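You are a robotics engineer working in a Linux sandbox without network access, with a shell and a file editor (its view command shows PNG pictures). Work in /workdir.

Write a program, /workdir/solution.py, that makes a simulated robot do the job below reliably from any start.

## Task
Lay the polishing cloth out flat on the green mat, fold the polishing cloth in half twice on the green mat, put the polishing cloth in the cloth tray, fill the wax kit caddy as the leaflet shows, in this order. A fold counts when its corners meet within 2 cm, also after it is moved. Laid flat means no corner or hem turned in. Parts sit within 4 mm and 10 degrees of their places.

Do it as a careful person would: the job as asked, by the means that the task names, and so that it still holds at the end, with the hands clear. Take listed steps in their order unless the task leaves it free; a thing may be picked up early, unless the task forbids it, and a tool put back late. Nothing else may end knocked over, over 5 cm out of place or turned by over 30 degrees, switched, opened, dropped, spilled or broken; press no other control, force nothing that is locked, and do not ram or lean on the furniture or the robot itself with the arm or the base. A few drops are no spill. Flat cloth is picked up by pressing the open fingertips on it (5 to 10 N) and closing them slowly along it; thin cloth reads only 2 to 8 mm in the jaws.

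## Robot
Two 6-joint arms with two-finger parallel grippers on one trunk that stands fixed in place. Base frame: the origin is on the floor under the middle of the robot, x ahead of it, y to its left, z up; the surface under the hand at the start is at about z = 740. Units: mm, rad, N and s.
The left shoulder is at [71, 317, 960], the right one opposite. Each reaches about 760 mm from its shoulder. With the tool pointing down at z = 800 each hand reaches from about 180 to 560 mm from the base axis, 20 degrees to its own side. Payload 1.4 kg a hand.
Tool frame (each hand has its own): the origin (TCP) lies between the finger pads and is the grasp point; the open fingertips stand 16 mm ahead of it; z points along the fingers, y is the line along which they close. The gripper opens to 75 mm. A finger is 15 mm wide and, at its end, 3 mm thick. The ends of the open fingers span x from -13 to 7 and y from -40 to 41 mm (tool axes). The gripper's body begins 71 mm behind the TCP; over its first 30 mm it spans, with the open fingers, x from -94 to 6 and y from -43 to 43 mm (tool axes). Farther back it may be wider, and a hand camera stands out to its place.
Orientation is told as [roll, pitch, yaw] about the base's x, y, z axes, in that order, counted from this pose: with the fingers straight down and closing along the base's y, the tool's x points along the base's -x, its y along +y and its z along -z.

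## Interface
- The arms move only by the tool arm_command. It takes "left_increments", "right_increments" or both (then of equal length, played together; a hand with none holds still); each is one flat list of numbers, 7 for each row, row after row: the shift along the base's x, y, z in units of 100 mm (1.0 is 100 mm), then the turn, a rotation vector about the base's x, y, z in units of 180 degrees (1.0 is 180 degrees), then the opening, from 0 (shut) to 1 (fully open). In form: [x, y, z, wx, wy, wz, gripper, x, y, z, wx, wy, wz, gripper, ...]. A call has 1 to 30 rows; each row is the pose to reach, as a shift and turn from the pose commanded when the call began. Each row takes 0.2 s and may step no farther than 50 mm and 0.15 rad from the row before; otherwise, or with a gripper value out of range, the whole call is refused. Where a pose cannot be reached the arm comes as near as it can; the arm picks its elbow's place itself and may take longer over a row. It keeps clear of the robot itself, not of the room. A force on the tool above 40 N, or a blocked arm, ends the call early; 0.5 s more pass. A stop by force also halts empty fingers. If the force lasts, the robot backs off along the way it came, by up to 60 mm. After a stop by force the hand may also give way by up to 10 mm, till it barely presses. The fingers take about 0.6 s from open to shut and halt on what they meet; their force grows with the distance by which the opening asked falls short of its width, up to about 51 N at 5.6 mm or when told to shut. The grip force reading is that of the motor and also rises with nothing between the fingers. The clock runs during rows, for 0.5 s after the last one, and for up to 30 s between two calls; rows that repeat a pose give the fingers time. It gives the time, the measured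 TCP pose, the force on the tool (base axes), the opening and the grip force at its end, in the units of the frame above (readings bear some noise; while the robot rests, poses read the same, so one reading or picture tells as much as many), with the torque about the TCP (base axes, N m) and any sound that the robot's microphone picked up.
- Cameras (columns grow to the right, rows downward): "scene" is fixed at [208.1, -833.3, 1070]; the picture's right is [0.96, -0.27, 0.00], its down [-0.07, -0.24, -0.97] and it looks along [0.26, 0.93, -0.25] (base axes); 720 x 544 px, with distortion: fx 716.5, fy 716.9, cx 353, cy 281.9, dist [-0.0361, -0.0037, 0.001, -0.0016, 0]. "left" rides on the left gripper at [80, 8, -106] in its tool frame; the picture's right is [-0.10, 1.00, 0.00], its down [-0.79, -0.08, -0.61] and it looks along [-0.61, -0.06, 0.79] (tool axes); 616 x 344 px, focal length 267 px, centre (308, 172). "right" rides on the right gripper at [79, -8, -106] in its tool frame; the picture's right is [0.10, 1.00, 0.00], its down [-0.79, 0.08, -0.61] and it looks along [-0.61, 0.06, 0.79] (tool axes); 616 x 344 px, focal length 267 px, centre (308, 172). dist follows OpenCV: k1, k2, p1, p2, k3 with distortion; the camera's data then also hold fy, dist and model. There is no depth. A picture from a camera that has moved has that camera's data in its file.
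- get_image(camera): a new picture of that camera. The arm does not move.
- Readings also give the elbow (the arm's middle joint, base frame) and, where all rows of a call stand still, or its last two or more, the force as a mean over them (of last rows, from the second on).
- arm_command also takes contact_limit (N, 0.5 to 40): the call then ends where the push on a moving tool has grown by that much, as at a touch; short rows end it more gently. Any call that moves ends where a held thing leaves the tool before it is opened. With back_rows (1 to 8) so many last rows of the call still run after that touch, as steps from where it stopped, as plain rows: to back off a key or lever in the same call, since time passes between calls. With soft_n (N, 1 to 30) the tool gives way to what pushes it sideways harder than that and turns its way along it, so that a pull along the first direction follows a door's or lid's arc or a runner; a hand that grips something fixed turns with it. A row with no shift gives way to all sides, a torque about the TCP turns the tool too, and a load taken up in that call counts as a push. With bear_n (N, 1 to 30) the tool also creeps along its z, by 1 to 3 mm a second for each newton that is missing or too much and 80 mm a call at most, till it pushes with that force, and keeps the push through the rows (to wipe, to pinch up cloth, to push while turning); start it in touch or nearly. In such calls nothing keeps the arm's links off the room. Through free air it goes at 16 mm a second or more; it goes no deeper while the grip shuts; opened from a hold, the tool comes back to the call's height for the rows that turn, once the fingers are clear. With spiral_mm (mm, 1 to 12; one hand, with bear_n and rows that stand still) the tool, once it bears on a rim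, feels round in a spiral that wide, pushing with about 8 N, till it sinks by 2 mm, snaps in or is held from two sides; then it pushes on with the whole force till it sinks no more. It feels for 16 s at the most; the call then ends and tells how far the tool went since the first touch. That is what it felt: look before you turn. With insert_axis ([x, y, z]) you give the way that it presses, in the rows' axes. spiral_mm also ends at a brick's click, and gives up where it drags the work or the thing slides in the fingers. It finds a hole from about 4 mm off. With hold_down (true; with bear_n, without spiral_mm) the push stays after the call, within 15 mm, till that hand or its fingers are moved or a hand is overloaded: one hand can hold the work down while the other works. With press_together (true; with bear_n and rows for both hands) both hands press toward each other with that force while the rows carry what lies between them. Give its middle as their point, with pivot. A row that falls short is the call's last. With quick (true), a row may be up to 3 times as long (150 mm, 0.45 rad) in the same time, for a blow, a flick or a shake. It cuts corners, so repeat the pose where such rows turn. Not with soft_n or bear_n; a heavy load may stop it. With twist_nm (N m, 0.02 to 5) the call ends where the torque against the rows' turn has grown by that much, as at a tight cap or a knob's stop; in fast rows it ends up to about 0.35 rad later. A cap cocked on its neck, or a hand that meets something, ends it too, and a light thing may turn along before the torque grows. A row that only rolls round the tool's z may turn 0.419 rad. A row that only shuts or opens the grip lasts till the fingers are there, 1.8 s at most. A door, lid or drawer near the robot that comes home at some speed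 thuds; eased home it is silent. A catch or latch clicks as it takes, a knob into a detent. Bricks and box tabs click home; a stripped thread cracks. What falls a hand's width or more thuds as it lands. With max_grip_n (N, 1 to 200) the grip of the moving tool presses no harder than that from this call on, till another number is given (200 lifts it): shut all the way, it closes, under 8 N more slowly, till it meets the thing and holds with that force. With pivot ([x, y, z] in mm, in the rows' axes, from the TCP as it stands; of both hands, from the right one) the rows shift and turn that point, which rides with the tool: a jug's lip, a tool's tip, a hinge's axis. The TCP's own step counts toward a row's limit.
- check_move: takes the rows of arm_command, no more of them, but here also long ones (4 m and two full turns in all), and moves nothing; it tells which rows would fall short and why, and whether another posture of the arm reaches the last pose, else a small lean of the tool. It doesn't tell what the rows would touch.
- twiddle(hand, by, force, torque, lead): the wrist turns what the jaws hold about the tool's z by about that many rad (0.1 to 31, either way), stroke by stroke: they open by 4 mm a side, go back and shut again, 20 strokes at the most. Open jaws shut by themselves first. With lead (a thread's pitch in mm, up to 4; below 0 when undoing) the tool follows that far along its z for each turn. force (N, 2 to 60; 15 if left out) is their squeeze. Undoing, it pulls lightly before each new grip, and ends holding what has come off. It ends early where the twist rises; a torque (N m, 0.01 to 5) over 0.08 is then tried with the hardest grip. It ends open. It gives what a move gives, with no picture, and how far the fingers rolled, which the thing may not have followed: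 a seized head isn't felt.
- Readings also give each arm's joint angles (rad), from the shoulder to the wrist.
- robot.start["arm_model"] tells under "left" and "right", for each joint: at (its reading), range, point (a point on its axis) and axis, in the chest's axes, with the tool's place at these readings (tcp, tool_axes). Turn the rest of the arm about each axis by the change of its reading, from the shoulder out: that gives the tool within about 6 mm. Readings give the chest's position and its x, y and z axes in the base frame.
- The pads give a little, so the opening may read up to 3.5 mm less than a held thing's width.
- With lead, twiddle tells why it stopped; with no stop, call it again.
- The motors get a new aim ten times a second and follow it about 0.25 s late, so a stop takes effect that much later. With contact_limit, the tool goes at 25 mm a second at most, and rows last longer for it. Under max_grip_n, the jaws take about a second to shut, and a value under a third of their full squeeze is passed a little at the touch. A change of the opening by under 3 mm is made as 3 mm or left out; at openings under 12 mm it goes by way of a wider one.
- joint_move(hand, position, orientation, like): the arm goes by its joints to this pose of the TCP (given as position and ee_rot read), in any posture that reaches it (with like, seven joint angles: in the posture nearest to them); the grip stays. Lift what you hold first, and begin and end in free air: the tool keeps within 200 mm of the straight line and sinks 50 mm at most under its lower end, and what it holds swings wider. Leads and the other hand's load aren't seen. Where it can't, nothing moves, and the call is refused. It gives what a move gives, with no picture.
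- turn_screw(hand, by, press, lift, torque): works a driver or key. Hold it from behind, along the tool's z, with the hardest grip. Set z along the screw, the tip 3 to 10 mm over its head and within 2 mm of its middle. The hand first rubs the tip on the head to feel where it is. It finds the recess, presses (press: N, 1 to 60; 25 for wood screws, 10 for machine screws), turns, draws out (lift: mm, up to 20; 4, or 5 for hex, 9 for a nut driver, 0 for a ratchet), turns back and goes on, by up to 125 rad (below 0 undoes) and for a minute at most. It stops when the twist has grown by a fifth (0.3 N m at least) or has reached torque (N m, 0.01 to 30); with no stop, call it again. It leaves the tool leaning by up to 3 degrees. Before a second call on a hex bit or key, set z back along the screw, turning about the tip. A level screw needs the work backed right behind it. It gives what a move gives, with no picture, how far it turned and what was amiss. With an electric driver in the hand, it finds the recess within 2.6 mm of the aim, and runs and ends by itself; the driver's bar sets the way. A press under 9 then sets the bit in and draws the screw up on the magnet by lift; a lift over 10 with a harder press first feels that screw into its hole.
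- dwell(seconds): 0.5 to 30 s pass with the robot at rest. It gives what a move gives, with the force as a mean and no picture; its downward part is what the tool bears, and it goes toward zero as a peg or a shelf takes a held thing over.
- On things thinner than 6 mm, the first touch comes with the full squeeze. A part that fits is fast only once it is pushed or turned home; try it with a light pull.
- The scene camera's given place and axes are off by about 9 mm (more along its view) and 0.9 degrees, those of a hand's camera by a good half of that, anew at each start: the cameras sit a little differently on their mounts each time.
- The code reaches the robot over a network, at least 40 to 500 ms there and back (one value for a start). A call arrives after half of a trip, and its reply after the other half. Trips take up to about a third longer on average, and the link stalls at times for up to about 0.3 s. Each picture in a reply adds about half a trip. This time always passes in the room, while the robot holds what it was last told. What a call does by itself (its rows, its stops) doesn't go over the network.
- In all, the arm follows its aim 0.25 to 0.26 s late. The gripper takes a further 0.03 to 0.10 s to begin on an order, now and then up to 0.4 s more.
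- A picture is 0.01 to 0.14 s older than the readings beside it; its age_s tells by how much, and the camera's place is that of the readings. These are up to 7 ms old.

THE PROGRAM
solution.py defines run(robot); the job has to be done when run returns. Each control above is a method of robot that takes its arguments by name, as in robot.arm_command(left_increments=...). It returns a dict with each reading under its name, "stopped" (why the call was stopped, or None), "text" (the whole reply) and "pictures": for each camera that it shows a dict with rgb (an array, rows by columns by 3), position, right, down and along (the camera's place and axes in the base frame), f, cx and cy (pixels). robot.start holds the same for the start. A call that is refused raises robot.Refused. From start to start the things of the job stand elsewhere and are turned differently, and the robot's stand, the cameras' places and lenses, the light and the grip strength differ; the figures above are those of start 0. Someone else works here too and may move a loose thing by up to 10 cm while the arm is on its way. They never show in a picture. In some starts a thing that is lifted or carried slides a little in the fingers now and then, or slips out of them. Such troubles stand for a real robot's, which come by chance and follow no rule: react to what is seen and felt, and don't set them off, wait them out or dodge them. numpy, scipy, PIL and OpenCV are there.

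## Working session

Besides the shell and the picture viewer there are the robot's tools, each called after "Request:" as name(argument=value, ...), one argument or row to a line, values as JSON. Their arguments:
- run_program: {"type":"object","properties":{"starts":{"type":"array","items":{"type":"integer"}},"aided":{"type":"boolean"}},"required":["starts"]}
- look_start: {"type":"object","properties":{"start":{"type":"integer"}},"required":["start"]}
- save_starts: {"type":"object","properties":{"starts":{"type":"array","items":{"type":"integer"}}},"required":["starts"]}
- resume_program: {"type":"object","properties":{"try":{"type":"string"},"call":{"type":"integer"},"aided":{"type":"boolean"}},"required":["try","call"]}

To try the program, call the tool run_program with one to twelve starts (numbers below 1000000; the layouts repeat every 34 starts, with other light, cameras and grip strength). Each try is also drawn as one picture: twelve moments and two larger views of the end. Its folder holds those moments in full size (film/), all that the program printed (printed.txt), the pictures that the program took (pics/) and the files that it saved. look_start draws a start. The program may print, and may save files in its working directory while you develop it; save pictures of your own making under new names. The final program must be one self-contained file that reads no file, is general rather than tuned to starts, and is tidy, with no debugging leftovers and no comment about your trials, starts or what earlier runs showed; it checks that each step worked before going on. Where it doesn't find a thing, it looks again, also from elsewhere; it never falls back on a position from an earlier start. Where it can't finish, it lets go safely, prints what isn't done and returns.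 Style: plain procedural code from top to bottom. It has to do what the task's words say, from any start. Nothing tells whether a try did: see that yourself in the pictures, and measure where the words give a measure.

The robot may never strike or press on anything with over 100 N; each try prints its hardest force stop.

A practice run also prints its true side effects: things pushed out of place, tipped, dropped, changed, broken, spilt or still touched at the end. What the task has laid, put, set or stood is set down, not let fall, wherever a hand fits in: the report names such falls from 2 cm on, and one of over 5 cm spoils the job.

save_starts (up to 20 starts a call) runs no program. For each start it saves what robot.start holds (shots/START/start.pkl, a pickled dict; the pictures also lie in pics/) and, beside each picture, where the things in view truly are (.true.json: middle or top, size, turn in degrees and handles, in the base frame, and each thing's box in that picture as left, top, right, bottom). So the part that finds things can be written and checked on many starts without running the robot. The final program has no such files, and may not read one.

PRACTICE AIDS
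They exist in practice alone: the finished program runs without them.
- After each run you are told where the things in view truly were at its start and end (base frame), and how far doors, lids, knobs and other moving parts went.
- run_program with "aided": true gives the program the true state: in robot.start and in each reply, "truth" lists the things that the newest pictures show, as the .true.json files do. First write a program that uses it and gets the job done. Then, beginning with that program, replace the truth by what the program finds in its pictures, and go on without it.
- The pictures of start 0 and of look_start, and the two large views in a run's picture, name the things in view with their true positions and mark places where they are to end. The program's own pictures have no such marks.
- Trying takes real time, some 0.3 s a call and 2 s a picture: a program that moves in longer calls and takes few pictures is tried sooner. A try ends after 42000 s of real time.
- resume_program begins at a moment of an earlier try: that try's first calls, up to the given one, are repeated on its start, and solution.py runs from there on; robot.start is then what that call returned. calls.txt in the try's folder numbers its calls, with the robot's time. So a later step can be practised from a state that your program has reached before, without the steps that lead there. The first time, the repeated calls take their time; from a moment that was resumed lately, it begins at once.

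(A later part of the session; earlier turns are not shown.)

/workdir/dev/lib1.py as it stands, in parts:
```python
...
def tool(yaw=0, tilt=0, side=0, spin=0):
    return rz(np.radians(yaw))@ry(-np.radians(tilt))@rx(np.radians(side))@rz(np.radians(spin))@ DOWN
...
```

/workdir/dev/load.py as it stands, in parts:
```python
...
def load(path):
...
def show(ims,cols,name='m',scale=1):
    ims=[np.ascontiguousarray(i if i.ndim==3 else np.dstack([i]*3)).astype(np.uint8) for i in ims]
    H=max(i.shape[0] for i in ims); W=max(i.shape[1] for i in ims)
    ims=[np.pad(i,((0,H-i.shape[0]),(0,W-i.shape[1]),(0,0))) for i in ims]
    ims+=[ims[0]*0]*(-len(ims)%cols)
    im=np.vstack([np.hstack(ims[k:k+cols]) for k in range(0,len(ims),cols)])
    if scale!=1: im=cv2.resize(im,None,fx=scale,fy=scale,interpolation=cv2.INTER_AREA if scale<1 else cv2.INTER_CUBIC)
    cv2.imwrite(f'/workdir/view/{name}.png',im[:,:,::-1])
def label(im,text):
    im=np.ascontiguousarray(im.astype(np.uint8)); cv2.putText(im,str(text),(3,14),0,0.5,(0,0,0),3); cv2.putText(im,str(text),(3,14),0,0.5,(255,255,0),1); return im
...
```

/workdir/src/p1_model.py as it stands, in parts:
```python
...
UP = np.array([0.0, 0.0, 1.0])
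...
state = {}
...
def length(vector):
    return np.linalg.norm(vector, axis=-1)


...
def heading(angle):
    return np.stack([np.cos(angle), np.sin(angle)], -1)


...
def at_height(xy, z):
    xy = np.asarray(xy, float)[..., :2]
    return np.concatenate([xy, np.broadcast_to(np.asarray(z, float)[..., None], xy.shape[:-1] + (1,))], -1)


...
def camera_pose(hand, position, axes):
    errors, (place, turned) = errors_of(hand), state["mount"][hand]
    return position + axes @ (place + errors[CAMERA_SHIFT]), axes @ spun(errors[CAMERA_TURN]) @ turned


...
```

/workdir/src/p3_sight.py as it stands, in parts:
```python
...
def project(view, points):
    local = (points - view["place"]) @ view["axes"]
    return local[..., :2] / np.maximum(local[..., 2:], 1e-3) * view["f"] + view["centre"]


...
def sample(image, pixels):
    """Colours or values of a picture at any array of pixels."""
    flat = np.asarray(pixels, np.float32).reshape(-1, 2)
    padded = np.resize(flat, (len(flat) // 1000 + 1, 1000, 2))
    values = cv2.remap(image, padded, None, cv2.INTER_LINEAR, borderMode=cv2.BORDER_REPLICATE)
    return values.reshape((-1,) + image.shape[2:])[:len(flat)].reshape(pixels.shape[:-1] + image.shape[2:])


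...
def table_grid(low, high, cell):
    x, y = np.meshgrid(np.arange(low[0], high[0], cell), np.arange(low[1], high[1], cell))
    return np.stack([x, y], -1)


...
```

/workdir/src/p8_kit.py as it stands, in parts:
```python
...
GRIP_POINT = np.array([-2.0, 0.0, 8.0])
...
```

View /workdir/view/m.png

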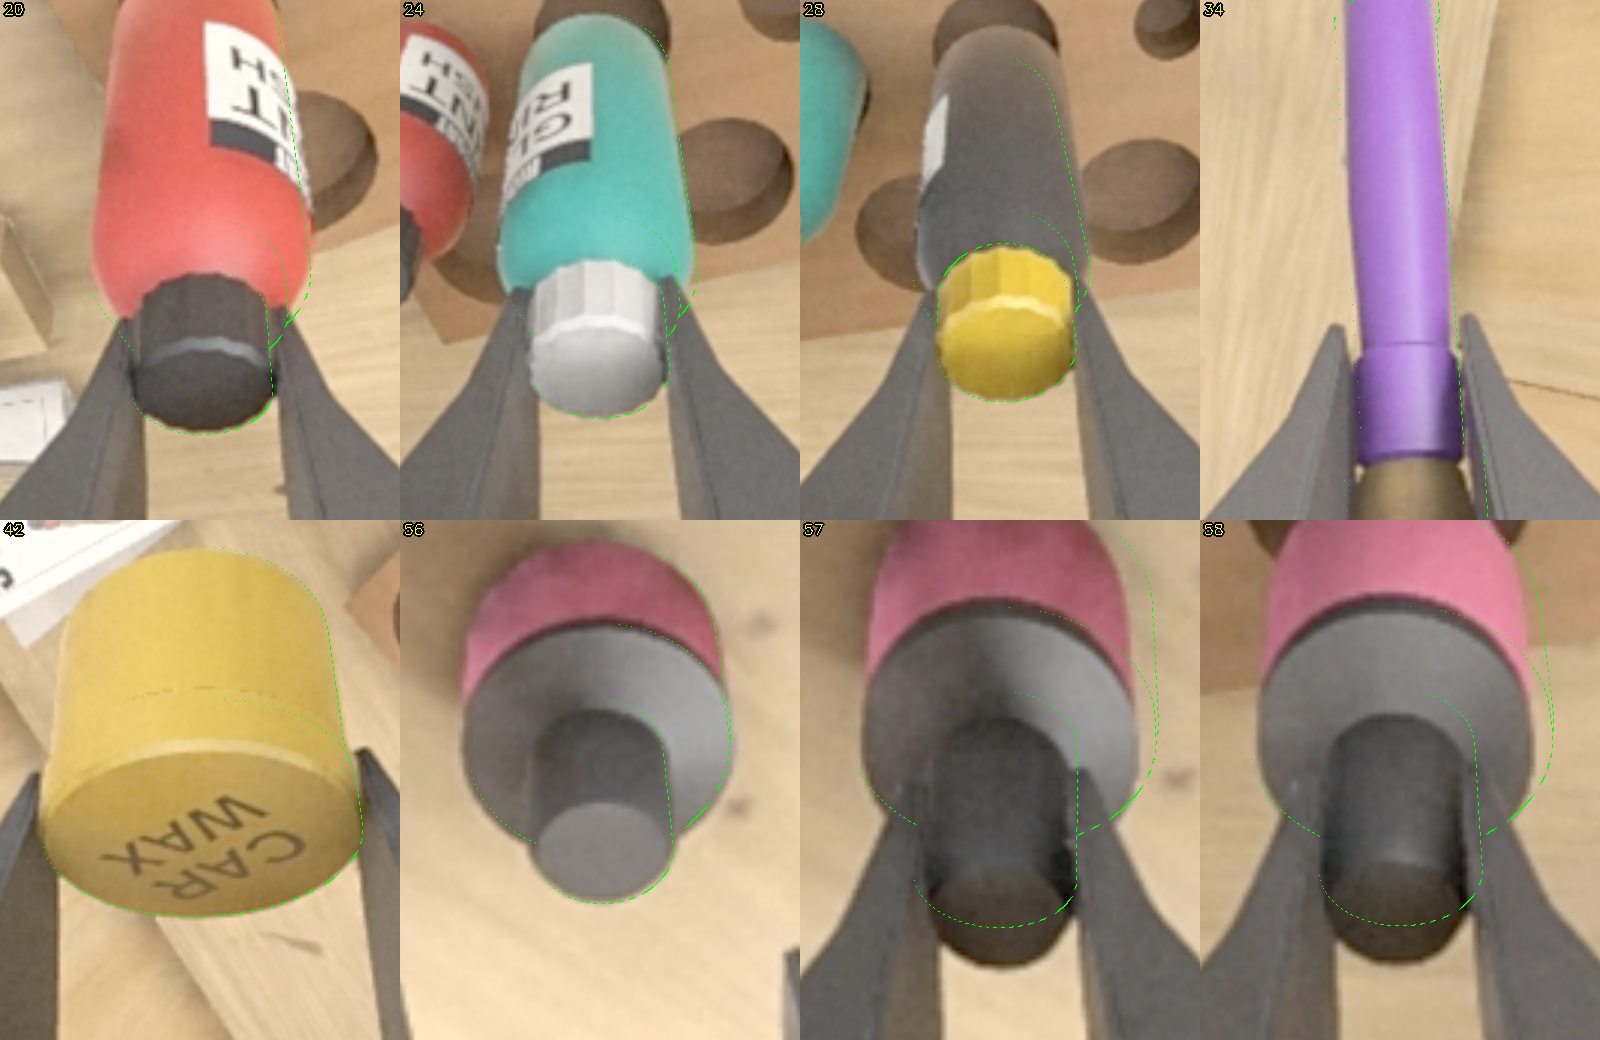

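```bash
cd /workdir; python3 - <<'E'
import json,glob
f=sorted(glob.glob('shots/4/**/*scene*.true.json',recursive=True))
d=json.load(open(f[0]))
for t in (d if isinstance(d,list) else d.get('things',d)):
    print(json.dumps(t)[:260])
E
cat dev/v16.py; cat dev/v15.py
```

```text
{"name": "polishing cloth", "centre": [337.0, -153.0, 762.0], "corners": [[226.0, -180.0, 749.0], [295.0, -239.0, 757.0], [429.0, -130.0, 744.0], [360.0, -63.0, 761.0]], "top_z": 818.0, "own_corners": [[360.0, -83.0, 744.0], [425.0, -150.0, 751.0], [248.0, -17
{"name": "green mat", "top": [390.0, -100.0, 743.0], "size": [420.0, 360.0], "yaw": -90.0}
{"name": "tray", "top": [390.0, -455.0, 744.0], "size": [220.0, 250.0], "yaw": -90.0}
{"name": "wax kit caddy", "centre": [534.0, 318.0, 755.0], "size": [230.0, 132.0, 30.0], "yaw": 103.0, "tilt": 0, "foot_top_z": [740.0, 770.0], "box": [149, 355, 268, 435]}
{"name": "polish bottle", "centre": [380.0, 207.0, 797.0], "size": [42.0, 42.0, 115.0], "yaw": 167.0, "tilt": 0, "foot_top_z": [740.0, 855.0], "box": [314, 315, 340, 387]}
{"name": "glass rinse bottle", "centre": [318.0, 456.0, 795.0], "size": [38.0, 38.0, 110.0], "yaw": 12.0, "tilt": 0, "foot_top_z": [740.0, 850.0], "box": [300, 382, 329, 468]}
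{"name": "tire gel bottle", "centre": [479.0, 145.0, 790.0], "size": [34.0, 34.0, 100.0], "yaw": 3.0, "tilt": 0, "foot_top_z": [740.0, 840.0], "box": [274, 307, 295, 366]}
{"name": "detailing brush", "centre": [617.0, 118.0, 806.0], "size": [26.0, 26.0, 125.0], "yaw": -89.0, "tilt": 0, "foot_top_z": [744.0, 869.0], "box": [211, 282, 226, 337]}
{"name": "car wax tin", "centre": [289.0, 181.0, 763.0], "size": [56.0, 56.0, 46.0], "yaw": -95.0, "tilt": 0, "foot_top_z": [740.0, 786.0], "box": [367, 350, 401, 388]}
{"name": "buffing pad", "centre": [256.0, 255.0, 767.0], "size": [46.0, 46.0, 55.0], "yaw": 77.0, "tilt": 0, "foot_top_z": [740.0, 795.0], "box": [379, 367, 409, 409]}
{"name": "waxing pad", "centre": [261.0, 346.0, 767.0], "size": [46.0, 46.0, 55.0], "yaw": -127.0, "tilt": 0, "foot_top_z": [740.0, 795.0], "box": [361, 391, 393, 436]}
{"name": "drying block", "centre": [617.0, 118.0, 755.0], "size": [50.0, 50.0, 30.0], "yaw": -89.0, "tilt": 0, "foot_top_z": [740.0, 770.0], "box": [203, 329, 240, 355]}
{"name": "cloth tray", "centre": [390.0, -455.0, 754.0], "size": [226.0, 256.0, 28.0], "yaw": -90.0, "tilt": 0, "foot_top_z": [740.0, 768.0], "box": [343, 253, 460, 293]}
from load import *
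S.log=lambda *w: None
V={v['number']:v for v in load('031_start4')}
state['parts']={}; state['seated']=[]
ims=[]
for n,name,tilt in ((20,'polish bottle',14),(24,'glass rinse bottle',7),(28,'tire gel bottle',7),(34,'detailing brush',50),(42,'car wax tin',21),(56,'waxing pad',14),(57,'waxing pad',14),(58,'waxing pad',14)):
    v=V[n]; tool=v["axes"]@camera_pose("left",np.zeros(3),np.eye(3))[1].T; pos=v["place"]-camera_pose("left",np.zeros(3),tool)[0]
    axis=tool_turn(0.,tilt*DEG)[2]; foot=GRIP_POINT-KIT[name]['grip'][0]*axis+(0,0,60*(n==56)); ahead=np.cross((0,1,0),axis)
    f,a,m=fit_part([v],name,pos+tool@foot,tool@axis,np.array([5*axis,4*ahead,(0,1,0)])@tool.T,np.array([(0,3,0),ahead])@tool.T*DEG)
    print(n,name,m,(f-pos)@tool-foot,((f-pos)@tool-foot)@axis,v['opening'])
    c=project(v,f+a*KIT[name]['grip'][0]*0.75); k=3.0 if 'pad' not in name else 4.5; W,H=400,520
    px=table_grid((0,0),(W,H),1)/k+c-np.array([W,H])/2/k
    im=sample(v['rgb'],px); g,b=band_gaps(v['place'],unit(rays(v,px)).reshape(-1,3),name,f[None],a[None]); lab=np.where(g[0]<0,b[0]+1,0).reshape(H,W).astype(np.uint8)
    im=(255*(im/255.)**0.6).astype(np.uint8); e=(cv2.dilate(lab,np.ones((2,2)))!=lab)&((np.add.outer(np.arange(H),np.arange(W))//4)%2==0); im[e]=(0,255,0); ims.append(label(im,n))
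show(ims,4)
# pictures taken at GRIPPED / HELD / SEEN moments
from load import *
import sys,re
run,tags=sys.argv[1],sys.argv[2].split(',')
d=pickle.load(open(f'/workdir/runs/{run}/views.pkl','rb')); V={v['number']:v for v in d['views']}
n=0; ims=[]; seen=set()
for line in open(f'/workdir/runs/{run}/log.txt'):
    m=re.search(r'picture (\d+)',line)
    if m: n=int(m.group(1))
    w=line.split()
    if len(w)>3 and w[2] in tags and n not in seen and (len(sys.argv)<4 or re.search(sys.argv[3],line)):
        seen.add(n); ims.append(label(V[n]['rgb'][:270,140:500],f"{n} {w[0]} {w[2]} {w[3]}"))
show(ims[:20],5,scale=0.9)
```

```bash
cd /workdir; cat src/p3_sight.py; cat src/x_dev.py
```

```text
# ---------------------------------------------------------------- cameras and calibration

def project(view, points):
    local = (points - view["place"]) @ view["axes"]
    return local[..., :2] / np.maximum(local[..., 2:], 1e-3) * view["f"] + view["centre"]


def rays(view, pixels):
    flat = (np.asarray(pixels, float) - view["centre"]) / view["f"]
    return at_height(flat, 1.0) @ view["axes"].T


def on_plane(view, pixels, z):
    ray = rays(view, pixels)
    return view["place"] + ray * ((z - view["place"][2]) / np.minimum(ray[..., 2], -1e-3))[..., None]


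def sample(image, pixels):
    """Colours or values of a picture at any array of pixels."""
    flat = np.asarray(pixels, np.float32).reshape(-1, 2)
    padded = np.resize(flat, (len(flat) // 1000 + 1, 1000, 2))
    values = cv2.remap(image, padded, None, cv2.INTER_LINEAR, borderMode=cv2.BORDER_REPLICATE)
    return values.reshape((-1,) + image.shape[2:])[:len(flat)].reshape(pixels.shape[:-1] + image.shape[2:])


def free_pixels(hand, opening):
    """The part of a hand's picture that its own gripper does not hide."""
    f, centre, size = state["lens"][hand]
    place, axes = camera_pose(hand, np.zeros(3), np.eye(3))
    view = {"place": place, "axes": axes, "f": f, "centre": centre}
    points = hand_points(opening)
    points = points[points[:, 0] < 10]
    mask = np.ones(size[::-1], np.uint8)
    finger = points[:, 2] > -70
    for part in (finger & (np.arange(len(points)) // 2 % 2 == 0), finger & (np.arange(len(points)) // 2 % 2 == 1), ~finger):
        cv2.fillConvexPoly(mask, cv2.convexHull(project(view, points[part]).round().astype(np.int32)), 0)
    rail = project(view, np.array([[8, -60, -62], [8, 60, -62], [8, 60, -100], [8, -60, -100.0]]))
    cv2.fillConvexPoly(mask, rail.round().astype(np.int32), 0)
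    return cv2.erode(mask, np.ones((7, 7), np.uint8))


def sees(view, points):
    """Whether points fall on the free part of a picture."""
    pixels = project(view, points)
    inside = np.all((pixels > 2) & (pixels < np.array(view["free"].shape[::-1]) - 3), -1)
    return inside & (sample(view["free"], np.clip(pixels, -9, 9999)) > 0)


def behind_arm(place, points, hand, q):
    """Whether an arm hides points from a place."""
    centres, radii = padded_balls(hand, q)
    away = length(centres - place)
    return np.any(unit(points - place) @ unit(centres - place).T > np.sqrt(np.maximum(1 - (0.85 * radii / away) ** 2, 0)), -1)


def look(hand):
    """A new picture with the best known pose of its camera."""
    picture = state["robot"].get_image(camera=hand)["pictures"][hand]
    place, turned = state["mount"][hand]
    axes = given_axes(picture) @ turned.T
    q = solve_chain(hand, picture["position"] - axes @ place, axes)
    view = {"hand": hand, "rgb": picture["rgb"], "q": read_angles(hand) if np.isnan(q).any() else q,
            "sense": read_sense(hand), "opening": jaw_width(hand), "other": read_angles(OTHER[hand]), "f": picture["f"],
            "centre": np.array([picture["cx"], picture["cy"]])}
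    place_view(view)
    state["pictures"].append(view)  #DEV
    view["number"] = len(state["pictures"])  #DEV
    for old in state["pictures"][-24:-20]:  #DEV
        old.pop("shares", 0)  #DEV
    log("  picture", view["number"], hand)  #DEV
    return view


def place_view(view):
    view["place"], view["axes"] = camera_pose(view["hand"], *true_pose(view["hand"], view["q"], view["sense"]))
    view["free"] = free_pixels(view["hand"], view["opening"])
    pixels = table_grid((0, 0), view["free"].shape[::-1], 1)
    view["free"][behind_arm(view["place"], view["place"] + rays(view, pixels), OTHER[view["hand"]], view["other"])] = 0
    view["soft"] = cv2.GaussianBlur(view["rgb"].astype(np.float32), (0, 0), 0.8) + 4


def camera_slopes(view, target):
    """How the camera shifts and turns, relative to the target, with each number of the estimate."""
    hand = view["hand"]
    places, axes, _, tool = chain(hand, view["q"] + joint_error(hand, view["q"]))
    torque = gravity_torque(hand, view["q"])
    joints = np.vstack([np.cross(axes, view["place"] - places).T, axes.T])
    own = np.zeros((6, 30))
    own[:, OFFSET], own[:, SAG], own[:, PLAY] = joints, joints * torque, joints * np.tanh(torque / 0.05)
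    own[:3, SHIFT], own[:3, CAMERA_SHIFT], own[3:, CAMERA_TURN] = np.eye(3), tool, tool
    own[:, LEAN] = np.vstack([np.cross(np.eye(3), view["place"] - SHOULDER[hand]).T, np.eye(3)])
    slopes = np.zeros((6, len(state["estimate"])))
    slopes[:, SLOTS[hand]] = own
    swing = np.cross(UP, view["place"] - at_height(errors_of(target), 0))
    slopes[:, SLOTS[target]] = -np.array([[1, 0, 0, 0, 0, 0], [0, 1, 0, 0, 0, 0], [*swing, *UP]]).T
    return slopes


def learn(slopes, miss, noise):
    """Kalman update of the estimate."""
    gain = state["doubt"] @ slopes.T @ np.linalg.inv(slopes @ state["doubt"] @ slopes.T + noise)
    state["estimate"] = state["estimate"] + gain @ miss
    state["doubt"] = state["doubt"] - gain @ slopes @ state["doubt"]


def register(view, target, misfit, gates):
    """Fit a picture's camera to the edges of the mat or the caddy, and learn from the correction.

    misfit(view) gives each edge point's distance, in pixels, from the target's nearest edge.
    """
    slopes = camera_slopes(view, target)
    jitter = np.diag(np.r_[np.full(3, 0.7), np.full(3, 0.15 * DEG)] ** 2)
    root = np.linalg.cholesky(slopes @ state["doubt"] @ slopes.T + jitter)

    def moved(numbers):
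        change = root @ numbers
        return dict(view, place=view["place"] + change[:3], axes=spun(change[3:]) @ view["axes"])

    numbers = np.zeros(6)
    for gate in gates:
        near = np.abs(misfit(moved(numbers))) < gate
        if near.sum() < 40:
            return False
        weight = min(1.0, np.sqrt(60 / near.sum())) / max(0.4, gate / 8)

        def residuals(numbers):
            miss = np.clip(misfit(moved(numbers))[near], -2 * gate, 2 * gate)
            return np.r_[weight * miss / np.sqrt(1 + (3 * miss / gate) ** 2) ** 0.5, numbers]

        fit = least_squares(residuals, numbers, method="lm", max_nfev=80)
        numbers = fit.x
    log("   ", target, "points", near.sum(), "of", len(near), "rms %.2f" % np.std(misfit(moved(numbers))[near]), "surprise %.1f" % length(numbers), "shift", (root @ numbers)[:3], "turn", (root @ numbers)[3:] / DEG)  #DEV
    if length(numbers) > 9:
        return False
    seen = fit.jac[:-6] @ np.linalg.inv(root)
    basis, triangle = np.linalg.qr(seen)
    before = errors_of(target).copy()
    learn(triangle @ slopes, triangle @ root @ numbers - basis.T @ fit.fun[:-6], triangle @ jitter @ triangle.T + np.eye(6))
    fitted, after = moved(numbers), errors_of(target)
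    swing = turn(2, after[2] - before[2])
    view["place"] = at_height(after, 0) + swing @ (fitted["place"] - at_height(before, 0))
    view["axes"] = swing @ fitted["axes"]
    return True


def place_target(target, pose, spread):
    """Start the estimate of the mat's or the caddy's place and turn afresh."""
    slot = SLOTS[target]
    state["estimate"][slot] = pose
    state["doubt"][slot, :] = state["doubt"][:, slot] = 0
    state["doubt"][slot, slot] = np.diag(np.square(spread))


def to_local(target, points):
    x, y, yaw = errors_of(target)
    return (points[..., :2] - (x, y)) @ turn(2, yaw)[:2, :2]


def from_local(target, points):
    x, y, yaw = errors_of(target)
    return np.asarray(points, float) @ turn(2, yaw)[:2, :2].T + (x, y)


def learn_fingertips(hand, views):
    """Tie the camera to the fingers, whose outline is the same in all pictures of the open hand."""
    f, centre, _ = state["lens"][hand]
    images = [view["soft"] for view in views if view["hand"] == hand and view["opening"] > FULL_OPENING - 1]
    profile = FINGER_PROFILE[:4]
    outline = np.vstack([np.c_[np.full(4, 5.5), profile[:, 2], profile[:, 0]][::-1], [5.5, 0, TIP_AHEAD],
                         np.c_[profile[:, 1], np.zeros(4), profile[:, 0]]]) + (0, FULL_OPENING / 2, 0)
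    outline = np.vstack([np.linspace(a, b, 5, endpoint=False) for a, b in zip(outline, outline[1:])])

    def expected(points, change=np.zeros(6)):
        kept = state["estimate"].copy()
        errors_of(hand)[CAMERA_SHIFT.start:] += change
        place, axes = camera_pose(hand, np.zeros(3), np.eye(3))
        state["estimate"] = kept
        return project({"place": place, "axes": axes, "f": f, "centre": centre}, points)

    miss = []
    for side in (-1, 1):
        pixels = expected(outline * (1, side, 1))
        normals = unit(across(np.gradient(pixels, axis=0)))
        shift = np.zeros(2)
        for span, step in ((22, 1.0), (1.5, 0.25)):
            shifts = shift + table_grid((-span, -span), (span + step, span + step), step).reshape(-1, 2)
            spots = pixels + shifts[:, None]
            contrast = sum(np.sqrt(length(sample(image, spots + normals) - sample(image, spots - normals))) for image in images)
            shift = shifts[np.argmax(contrast.mean(1))]
        miss += list(shift)
    tips = np.array([[0, side * (FULL_OPENING / 2 + 2), 5.0] for side in (-1, 1)])
    slopes = np.zeros((4, len(state["estimate"])))
    slopes[:, SLOTS[hand]][:, CAMERA_SHIFT.start:] = np.array([(expected(tips, change) - expected(tips)).ravel() * 1e3 for change in np.eye(6) * 1e-3]).T
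    log("  fingertips", hand, "miss", np.array(miss))  #DEV
    if abs(miss[0] - miss[2]) > 20 or abs(miss[1] - miss[3]) > 6:
        return False
    learn(slopes, np.array(miss), np.eye(4) * 0.7 ** 2)
    return True


def viewpoint(hand, points, wish, opening=0.0, ignore=(), steady=25.0):
    """A posture whose camera is near the wished place and shows the points."""
    tilt, side, spin, dx, dy, dz = combinations(np.array([-20, -8, 4, 16, 30, 45]) * DEG, np.arange(-30, 31, 15) * DEG,
                                                np.arange(-100, 101, 25) * DEG, [0, -45, -100, -170], [0, -50, 50], [0, -45, 45])
    outward = unit(at_height(wish - SHOULDER[hand], 0))
    places = wish + dx[:, None] * outward + dy[:, None] * np.cross(UP, outward) + dz[:, None] * UP
    axes = tool_turn(bearing(places - SHOULDER[hand]), tilt, side, spin)
    offset, camera_axes = camera_pose(hand, np.zeros(3), axes)
    f, centre, size = state["lens"][hand]
    local = (points - places[:, None]) @ camera_axes
    pixels = np.clip(local[..., :2] / np.maximum(local[..., 2:], 1e-3) * f + centre, -1, size) + 1
    room = cv2.distanceTransform(np.pad(free_pixels(hand, opening), 1), cv2.DIST_L2, 3)
    shown = np.minimum(room[pixels[..., 1].astype(int), pixels[..., 0].astype(int)], 12) / 12
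    if OTHER[hand] in state["holding"]:
        distinct, index = np.unique(places, axis=0, return_inverse=True)
        shown *= ~np.array([behind_arm(place, points, OTHER[hand], state["goal"][OTHER[hand]]) for place in distinct])[index.ravel()]
    cost = 900 * (1 - shown.mean(1)) + length(places - wish)
    order = np.argsort(cost)[:3000]
    q = motor_angles(hand, (places - offset)[order], axes[order])
    cost = cost[order] + steady * np.abs(q - state["goal"][hand]).max(1)
    usable = np.nonzero(slack(q) > 0.01)[0]
    usable = usable[np.argsort(cost[usable])]
    for begin in range(0, len(usable), 60):
        batch = usable[begin:begin + 60]
        clear = (clearance(hand, q[batch], opening, tuple(ignore) + (() if OTHER[hand] in state["holding"] else ("arm",))) > 25) & (true_pose(hand, q[batch])[0][:, 2] > state.get("floor", 800))
        if clear.any():
            return q[batch[np.argmax(clear)]]
    return None


def look_from(hand, points, wish, opening=0.0):
    q = viewpoint(hand, points, np.asarray(wish, float), opening)
    if q is not None:
        travel(hand, q, opening)
    return look(hand)


# ---------------------------------------------------------------- the mat

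def mat_mask(soft):
    red, green, blue = np.moveaxis(soft, -1, 0)
    return (green > red * 1.04) & (green > blue * 0.98) & (green > 35) & (green < 180) & (green < red * 1.7)


def mat_points():
    corners = np.array([[1, 1], [0, 1], [-1, 1], [-1, 0], [-1, -1], [0, -1], [1, -1], [1, 0], [0, 0]])
    return at_height(from_local("mat", corners * MAT_HALF), MAT_Z)


def mat_edge_pixels(view):
    """Pixels where the mat borders on the wood, with the direction toward the wood."""
    mask = cv2.morphologyEx(mat_mask(view["soft"]).astype(np.uint8), cv2.MORPH_OPEN, np.ones((3, 3)))
    outlines = [c[:, 0] for c in cv2.findContours(mask, cv2.RETR_EXTERNAL, cv2.CHAIN_APPROX_NONE)[0] if cv2.contourArea(c) > 400]
    pixels = np.vstack(outlines + [np.zeros((1, 2), int)])[::2].astype(float)
    blurred = cv2.GaussianBlur(mask.astype(np.float32), (0, 0), 2.5)
    outward = -unit(sample(np.dstack([cv2.Sobel(blurred, cv2.CV_32F, 1, 0), cv2.Sobel(blurred, cv2.CV_32F, 0, 1)]), pixels))
    steps = np.arange(-3, 6.01, 0.25)
    profile = sample(view["soft"], pixels[:, None] + steps[:, None] * outward[:, None])
    red, green, blue = profile[:, -3:].mean(1).T
    wood = (red > green * 1.03) & (red < green * 1.42) & (green > blue * 1.15) & (red > profile[:, 0, 0] * 1.4)
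    wood &= np.all((pixels > 6) & (pixels < np.array(mask.shape[::-1]) - 7), 1)
    rise = np.diff(profile[..., 0] + profile[..., 1], axis=1)
    weight = np.maximum(rise - 0.5 * rise.max(1, keepdims=True), 0)
    return (pixels + (weight @ (steps[1:] - 0.125) / (weight.sum(1) + 1e-9))[:, None] * outward)[wood], outward[wood]


def register_on_mat(view, gates=(8, 3, 1.5)):
    pixels, outward = mat_edge_pixels(view)
    flat = at_height((pixels - view["centre"]) / view["f"], 1.0)
    corners = mat_points()[[0, 2, 4, 6, 0]]
    middle = mat_points()[8]

    def misfit(view):
        starts, ends = corners[:-1].copy(), corners[1:].copy()
        facing = np.sum((view["place"] - starts) * ((starts + ends) / 2 - middle), 1) > 0
        starts[facing, 2] = ends[facing, 2] = TABLE_Z
        lines = np.cross(starts - view["place"], ends - view["place"]) @ view["axes"]
        lines /= length(lines[:, :2])[:, None]
        distance = flat @ lines.T * view["f"] + 1000 * (outward @ lines[:, :2].T < 0.9)
        return distance[np.arange(len(flat)), np.argmin(np.abs(distance), 1)]

    return register(view, "mat", misfit, gates)


def table_grid(low, high, cell):
    x, y = np.meshgrid(np.arange(low[0], high[0], cell), np.arange(low[1], high[1], cell))
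    return np.stack([x, y], -1)


def locate_mat(views):
    """Best place and turn of the mat's rectangle over the green that the pictures show, and its share seen."""
    cell = 8.0
    grid = table_grid((-100, -1000), (1100, 1000), cell)
    votes = np.zeros(grid.shape[:2], np.float32)
    for view in views:
        points = at_height(grid, MAT_Z)
        colours = sample(view["soft"], np.clip(project(view, points), -9, 9999))
        wood = (colours[..., 0] > colours[..., 1] * 1.03) & (colours[..., 0] < colours[..., 1] * 1.42) & (colours[..., 1] > colours[..., 2] * 1.15)
        votes += sees(view, points) * (mat_mask(colours) * 1.0 - wood + 0.7 * cloth_mask(colours))
    votes = np.clip(votes, -1, 1)
    best = (-np.inf, None)
    for yaw in np.arange(-45, 45, 3) * DEG:
        local = table_grid((-280, -280), (281, 281), cell) @ turn(2, yaw)[:2, :2]
        kernel = np.all(np.abs(local) < MAT_HALF, -1).astype(np.float32)
        score = cv2.filter2D(votes, -1, kernel / kernel.sum(), borderType=cv2.BORDER_CONSTANT)
        best = max(best, (float(score.max()), (*grid.reshape(-1, 2)[score.argmax()], yaw)))
    return np.array(best[1]), best[0]


def cloth_mask(soft):
    red, green, blue = np.moveaxis(soft, -1, 0)
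    return (red > green * 1.42) & (green > blue * 0.95) & (red > 60) & (red < green * 3.2)


def calibrate():
    """Find the mat and learn the errors of both arms from pictures of it. Gives the later ones of them."""
    state["floor"] = 930.0
    views = [look(hand) for hand in HANDS]
    for hand, x, y in (("right", 420, -150), ("left", 420, 150), ("right", 420, -500), ("left", 420, 500)):
        pose, share = locate_mat(views)
        log("mat", pose[:2], pose[2] / DEG, "share %.2f" % share)  #DEV
        if share > 0.6:
            break
        spot = np.array([x, y, MAT_Z])
        views.append(look_from(hand, spot + 150 * np.array([[1, 1, 0], [1, -1, 0], [-1, 1, 0], [-1, -1, 0]]), spot + (-170, 0, 420), FULL_OPENING))
    else:
        pose, share = locate_mat(views)
        if share < 0.4:
            raise GiveUp("the green mat was not found")
    place_target("mat", pose, (25, 25, 4 * DEG))
    sharp = []
    for hand in sorted(HANDS, key=lambda name: length(SHOULDER[name][:2] - pose[:2])):
        sign = 1 if hand == "left" else -1
        if arms_gap(hand, state["goal"][hand], state["goal"][OTHER[hand]]) < 400:
            park(OTHER[hand])
        fitted, tips = 0, False
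        for number, offset in enumerate(((-230, 60, 400), (-60, 200, 360), (-120, -120, 330), (-200, 160, 300), (-40, 40, 420),
                                         (-150, 250, 420), (-250, -60, 330), (-100, 100, 300))):
            views.append(look_from(hand, mat_points(), mat_points()[8] + np.array(offset) * (1, sign, 1), FULL_OPENING))
            fitted += register_on_mat(views[-1], (8, 3, 1.5) if fitted > 1 else (50, 25, 10, 4, 1.5))
            tips = tips or (number >= 3 and learn_fingertips(hand, views))
            if fitted >= 4 and tips:
                sharp += views[-3:]
                break
        else:
            raise GiveUp("the %s camera could not be calibrated on the mat" % hand)
    log("mat", errors_of("mat")[:2], errors_of("mat")[2] / DEG)  #DEV
    return sharp

def dump(name="views"):
    keep = [{k: v for k, v in view.items() if k not in ("soft", "shares")} for view in state["pictures"]]
    pickle.dump({"views": keep, **{k: v for k, v in state.items() if k not in ("robot", "pictures", "reading")}, "reading": {k: v for k, v in state["reading"].items() if k != "pictures"}}, open(name + ".pkl", "wb"))


def truth(name, cam="scene"):
    r = state["robot"].get_image(camera=cam)
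    for t in r.get("truth", []):
        if t["name"] == name:
            return t


def layout():
    if "layout" in state:
        return state["layout"]
    things = {t["name"]: t for t in state["robot"].start["truth"]}
    return min(LAYOUTS, key=lambda s: sum(length(np.array(things[k]["centre"][:2]) - v) for k, v in LAYOUTS[s].items() if k in things))


def from_true(xy):
    return from_local("mat", np.asarray(xy, float)[..., :2] - LAYOUTS[layout()]["cloth tray"] - (0, 355))


def true_room():
    x, y, yaw = errors_of("mat")
    state["parts"] = {}
    for name in KIT:
        note_part(name, at_height(from_true(LAYOUTS[layout()][name]), 744 if "brush" in name else 740))
    state["fixtures"]["tray"] = (at_height(from_local("mat", (0, -355)), 754), turn(2, yaw), np.array([128, 113, 14.0]))
    state["fixtures"]["leaflet"] = (np.array([x + 228 + 65 + 40, y - 30, 872 - 20]), turn(1, 0.46), np.array([45, 260, 150.0]))


def cloth_truth(tag="", cams=("scene", "right", "left")):
    t = None
    for cam in cams:
        t = t or truth("polishing cloth", cam)
    if t is None:
        return None
    c = np.array(t["own_corners"])
    log("TRUTH", tag, np.c_[c[:, :2] - LAYOUTS[layout()]["cloth tray"] - (0, 355), c[:, 2] - 743].astype(int).tolist(), "open", t["lies_open"], "top", t["top_z"] - 743, "sides", length(c - np.roll(c, -1, 0)).round(), "diag", length(c[:2] - c[2:]).round())
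    state.setdefault("truths", []).append((len(state["pictures"]), tag, t))
    return t
```

```bash
cd /workdir/dev; cat load.py; cat > v17.py <<'E'
from load import *
S.log=lambda *w: None
V={v['number']:v for v in load('031_start4')}
ims=[]
name='waxing pad'
state['parts']={}; state['seated']=[]
v=V[57]; tool=v["axes"]@camera_pose("left",np.zeros(3),np.eye(3))[1].T; pos=v["place"]-camera_pose("left",np.zeros(3),tool)[0]
foot=at_height(pos+tool@GRIP_POINT,740); print(pos+tool@GRIP_POINT)
for n in (55,56,57):
    v=V[n]
    c=project(v,foot+UP*30); k=min(9,900/ (v['f']*46/length(foot+30*UP-v['place']))/2.2); W,H=520,700
    px=table_grid((0,0),(W,H),1)/k+c-np.array([W,H])/2/k
    im=sample(v['rgb'],px); im=np.ascontiguousarray((255*(im/255.)**0.6).astype(np.uint8))
    for r,h,col in ((23,0,(0,255,0)),(23,20,(0,255,255)),(23,30,(255,255,0)),(10,55,(0,255,0)),(10,35,(0,255,255))):
        p=(project(v,at_height(foot[:2]+r*heading(np.linspace(0,6.28,50)),740+h))-c)*k+np.array([W,H])/2
        for q in p: cv2.circle(im,tuple(np.int32(q)),1,col,-1)
    ims.append(label(im,n))
show(ims,3)
E
python3 v17.py
```

```text
import sys,os,pickle,glob,time; sys.path.insert(0,'/workdir'); os.chdir('/tmp')
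import solution as S
from solution import *
np.set_printoptions(precision=1,suppress=True,linewidth=200)
def load(path):
    d=pickle.load(open(path if path.startswith('/') else '/workdir/runs/'+path+'/views.pkl','rb'))
    state.clear(); state.update(d); state['pictures']=d['views']; state['t0']=time.time()
    for v in d['views']: v['soft']=cv2.GaussianBlur(v['rgb'].astype(np.float32),(0,0),0.8)+4
    for v in d['views']:
        if 'free' not in v:
            v['free']=free_pixels(v['hand'],v['opening'])
            if 'other' in v:
                px=table_grid((0,0),v['free'].shape[::-1],1)
                v['free'][behind_arm(v['place'],v['place']+rays(v,px),OTHER[v['hand']],v['other'])]=0
    return d['views']
def show(ims,cols,name='m',scale=1):
    ims=[np.ascontiguousarray(i if i.ndim==3 else np.dstack([i]*3)).astype(np.uint8) for i in ims]
    H=max(i.shape[0] for i in ims); W=max(i.shape[1] for i in ims)
    ims=[np.pad(i,((0,H-i.shape[0]),(0,W-i.shape[1]),(0,0))) for i in ims]
    ims+=[ims[0]*0]*(-len(ims)%cols)
    im=np.vstack([np.hstack(ims[k:k+cols]) for k in range(0,len(ims),cols)])
    if scale!=1: im=cv2.resize(im,None,fx=scale,fy=scale,interpolation=cv2.INTER_AREA if scale<1 else cv2.INTER_CUBIC)
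    cv2.imwrite(f'/workdir/view/{name}.png',im[:,:,::-1])
def label(im,text):
    im=np.ascontiguousarray(im.astype(np.uint8)); cv2.putText(im,str(text),(3,14),0,0.5,(0,0,0),3); cv2.putText(im,str(text),(3,14),0,0.5,(255,255,0),1); return im
def ortho(vs,cell=1.0,half=(230,280),z=MAT_Z+2):
    vs=vs if isinstance(vs,list) else [vs]
    m=errors_of('mat')
    x,y=np.meshgrid(np.arange(half[0],-half[0],-cell),np.arange(half[1],-half[1],-cell),indexing='ij')
    P=at_height(np.stack([x+m[0],y+m[1]],-1),z)
    im=np.zeros(x.shape+(3,),np.uint8)
    for v in vs[::-1]:
        ok=sees(v,P); im[ok]=sample(v['rgb'],np.clip(project(v,P),-9,9999))[ok]
    def pix(xy): 
        xy=np.asarray(xy)[...,:2]; return np.stack([(half[1]-(xy[...,1]-m[1]))/cell,(half[0]-(xy[...,0]-m[0]))/cell],-1).round().astype(np.int32)
    return im,pix
def tp(p): return tuple(int(a) for a in p)
def mat_offset(run):
    import json,re
    s=int(run.split('start')[1].split('/')[0])%34
    T={0:(440,100),1:(490,-200),2:(340,150),3:(440,150),4:(390,-100),5:(390,100),6:(340,0),7:(440,150),8:(490,-100),9:(440,0),10:(440,50),11:(390,100),12:(440,-150),13:(390,150),14:(490,-100),15:(340,100),16:(340,100),17:(440,0),18:(390,0),19:(440,100),20:(490,-100),21:(490,-100),22:(440,250),23:(390,0),24:(440,150),25:(440,150),26:(440,-50),27:(490,0),28:(440,-150),29:(490,-100),30:(490,-100),31:(390,0),32:(390,-100),33:(390,-100)}
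    c=np.array(T[s],float)
    return lambda xy: from_local('mat',np.asarray(xy,float)[...,:2]-c)
[265.8 342.  788.6]
```

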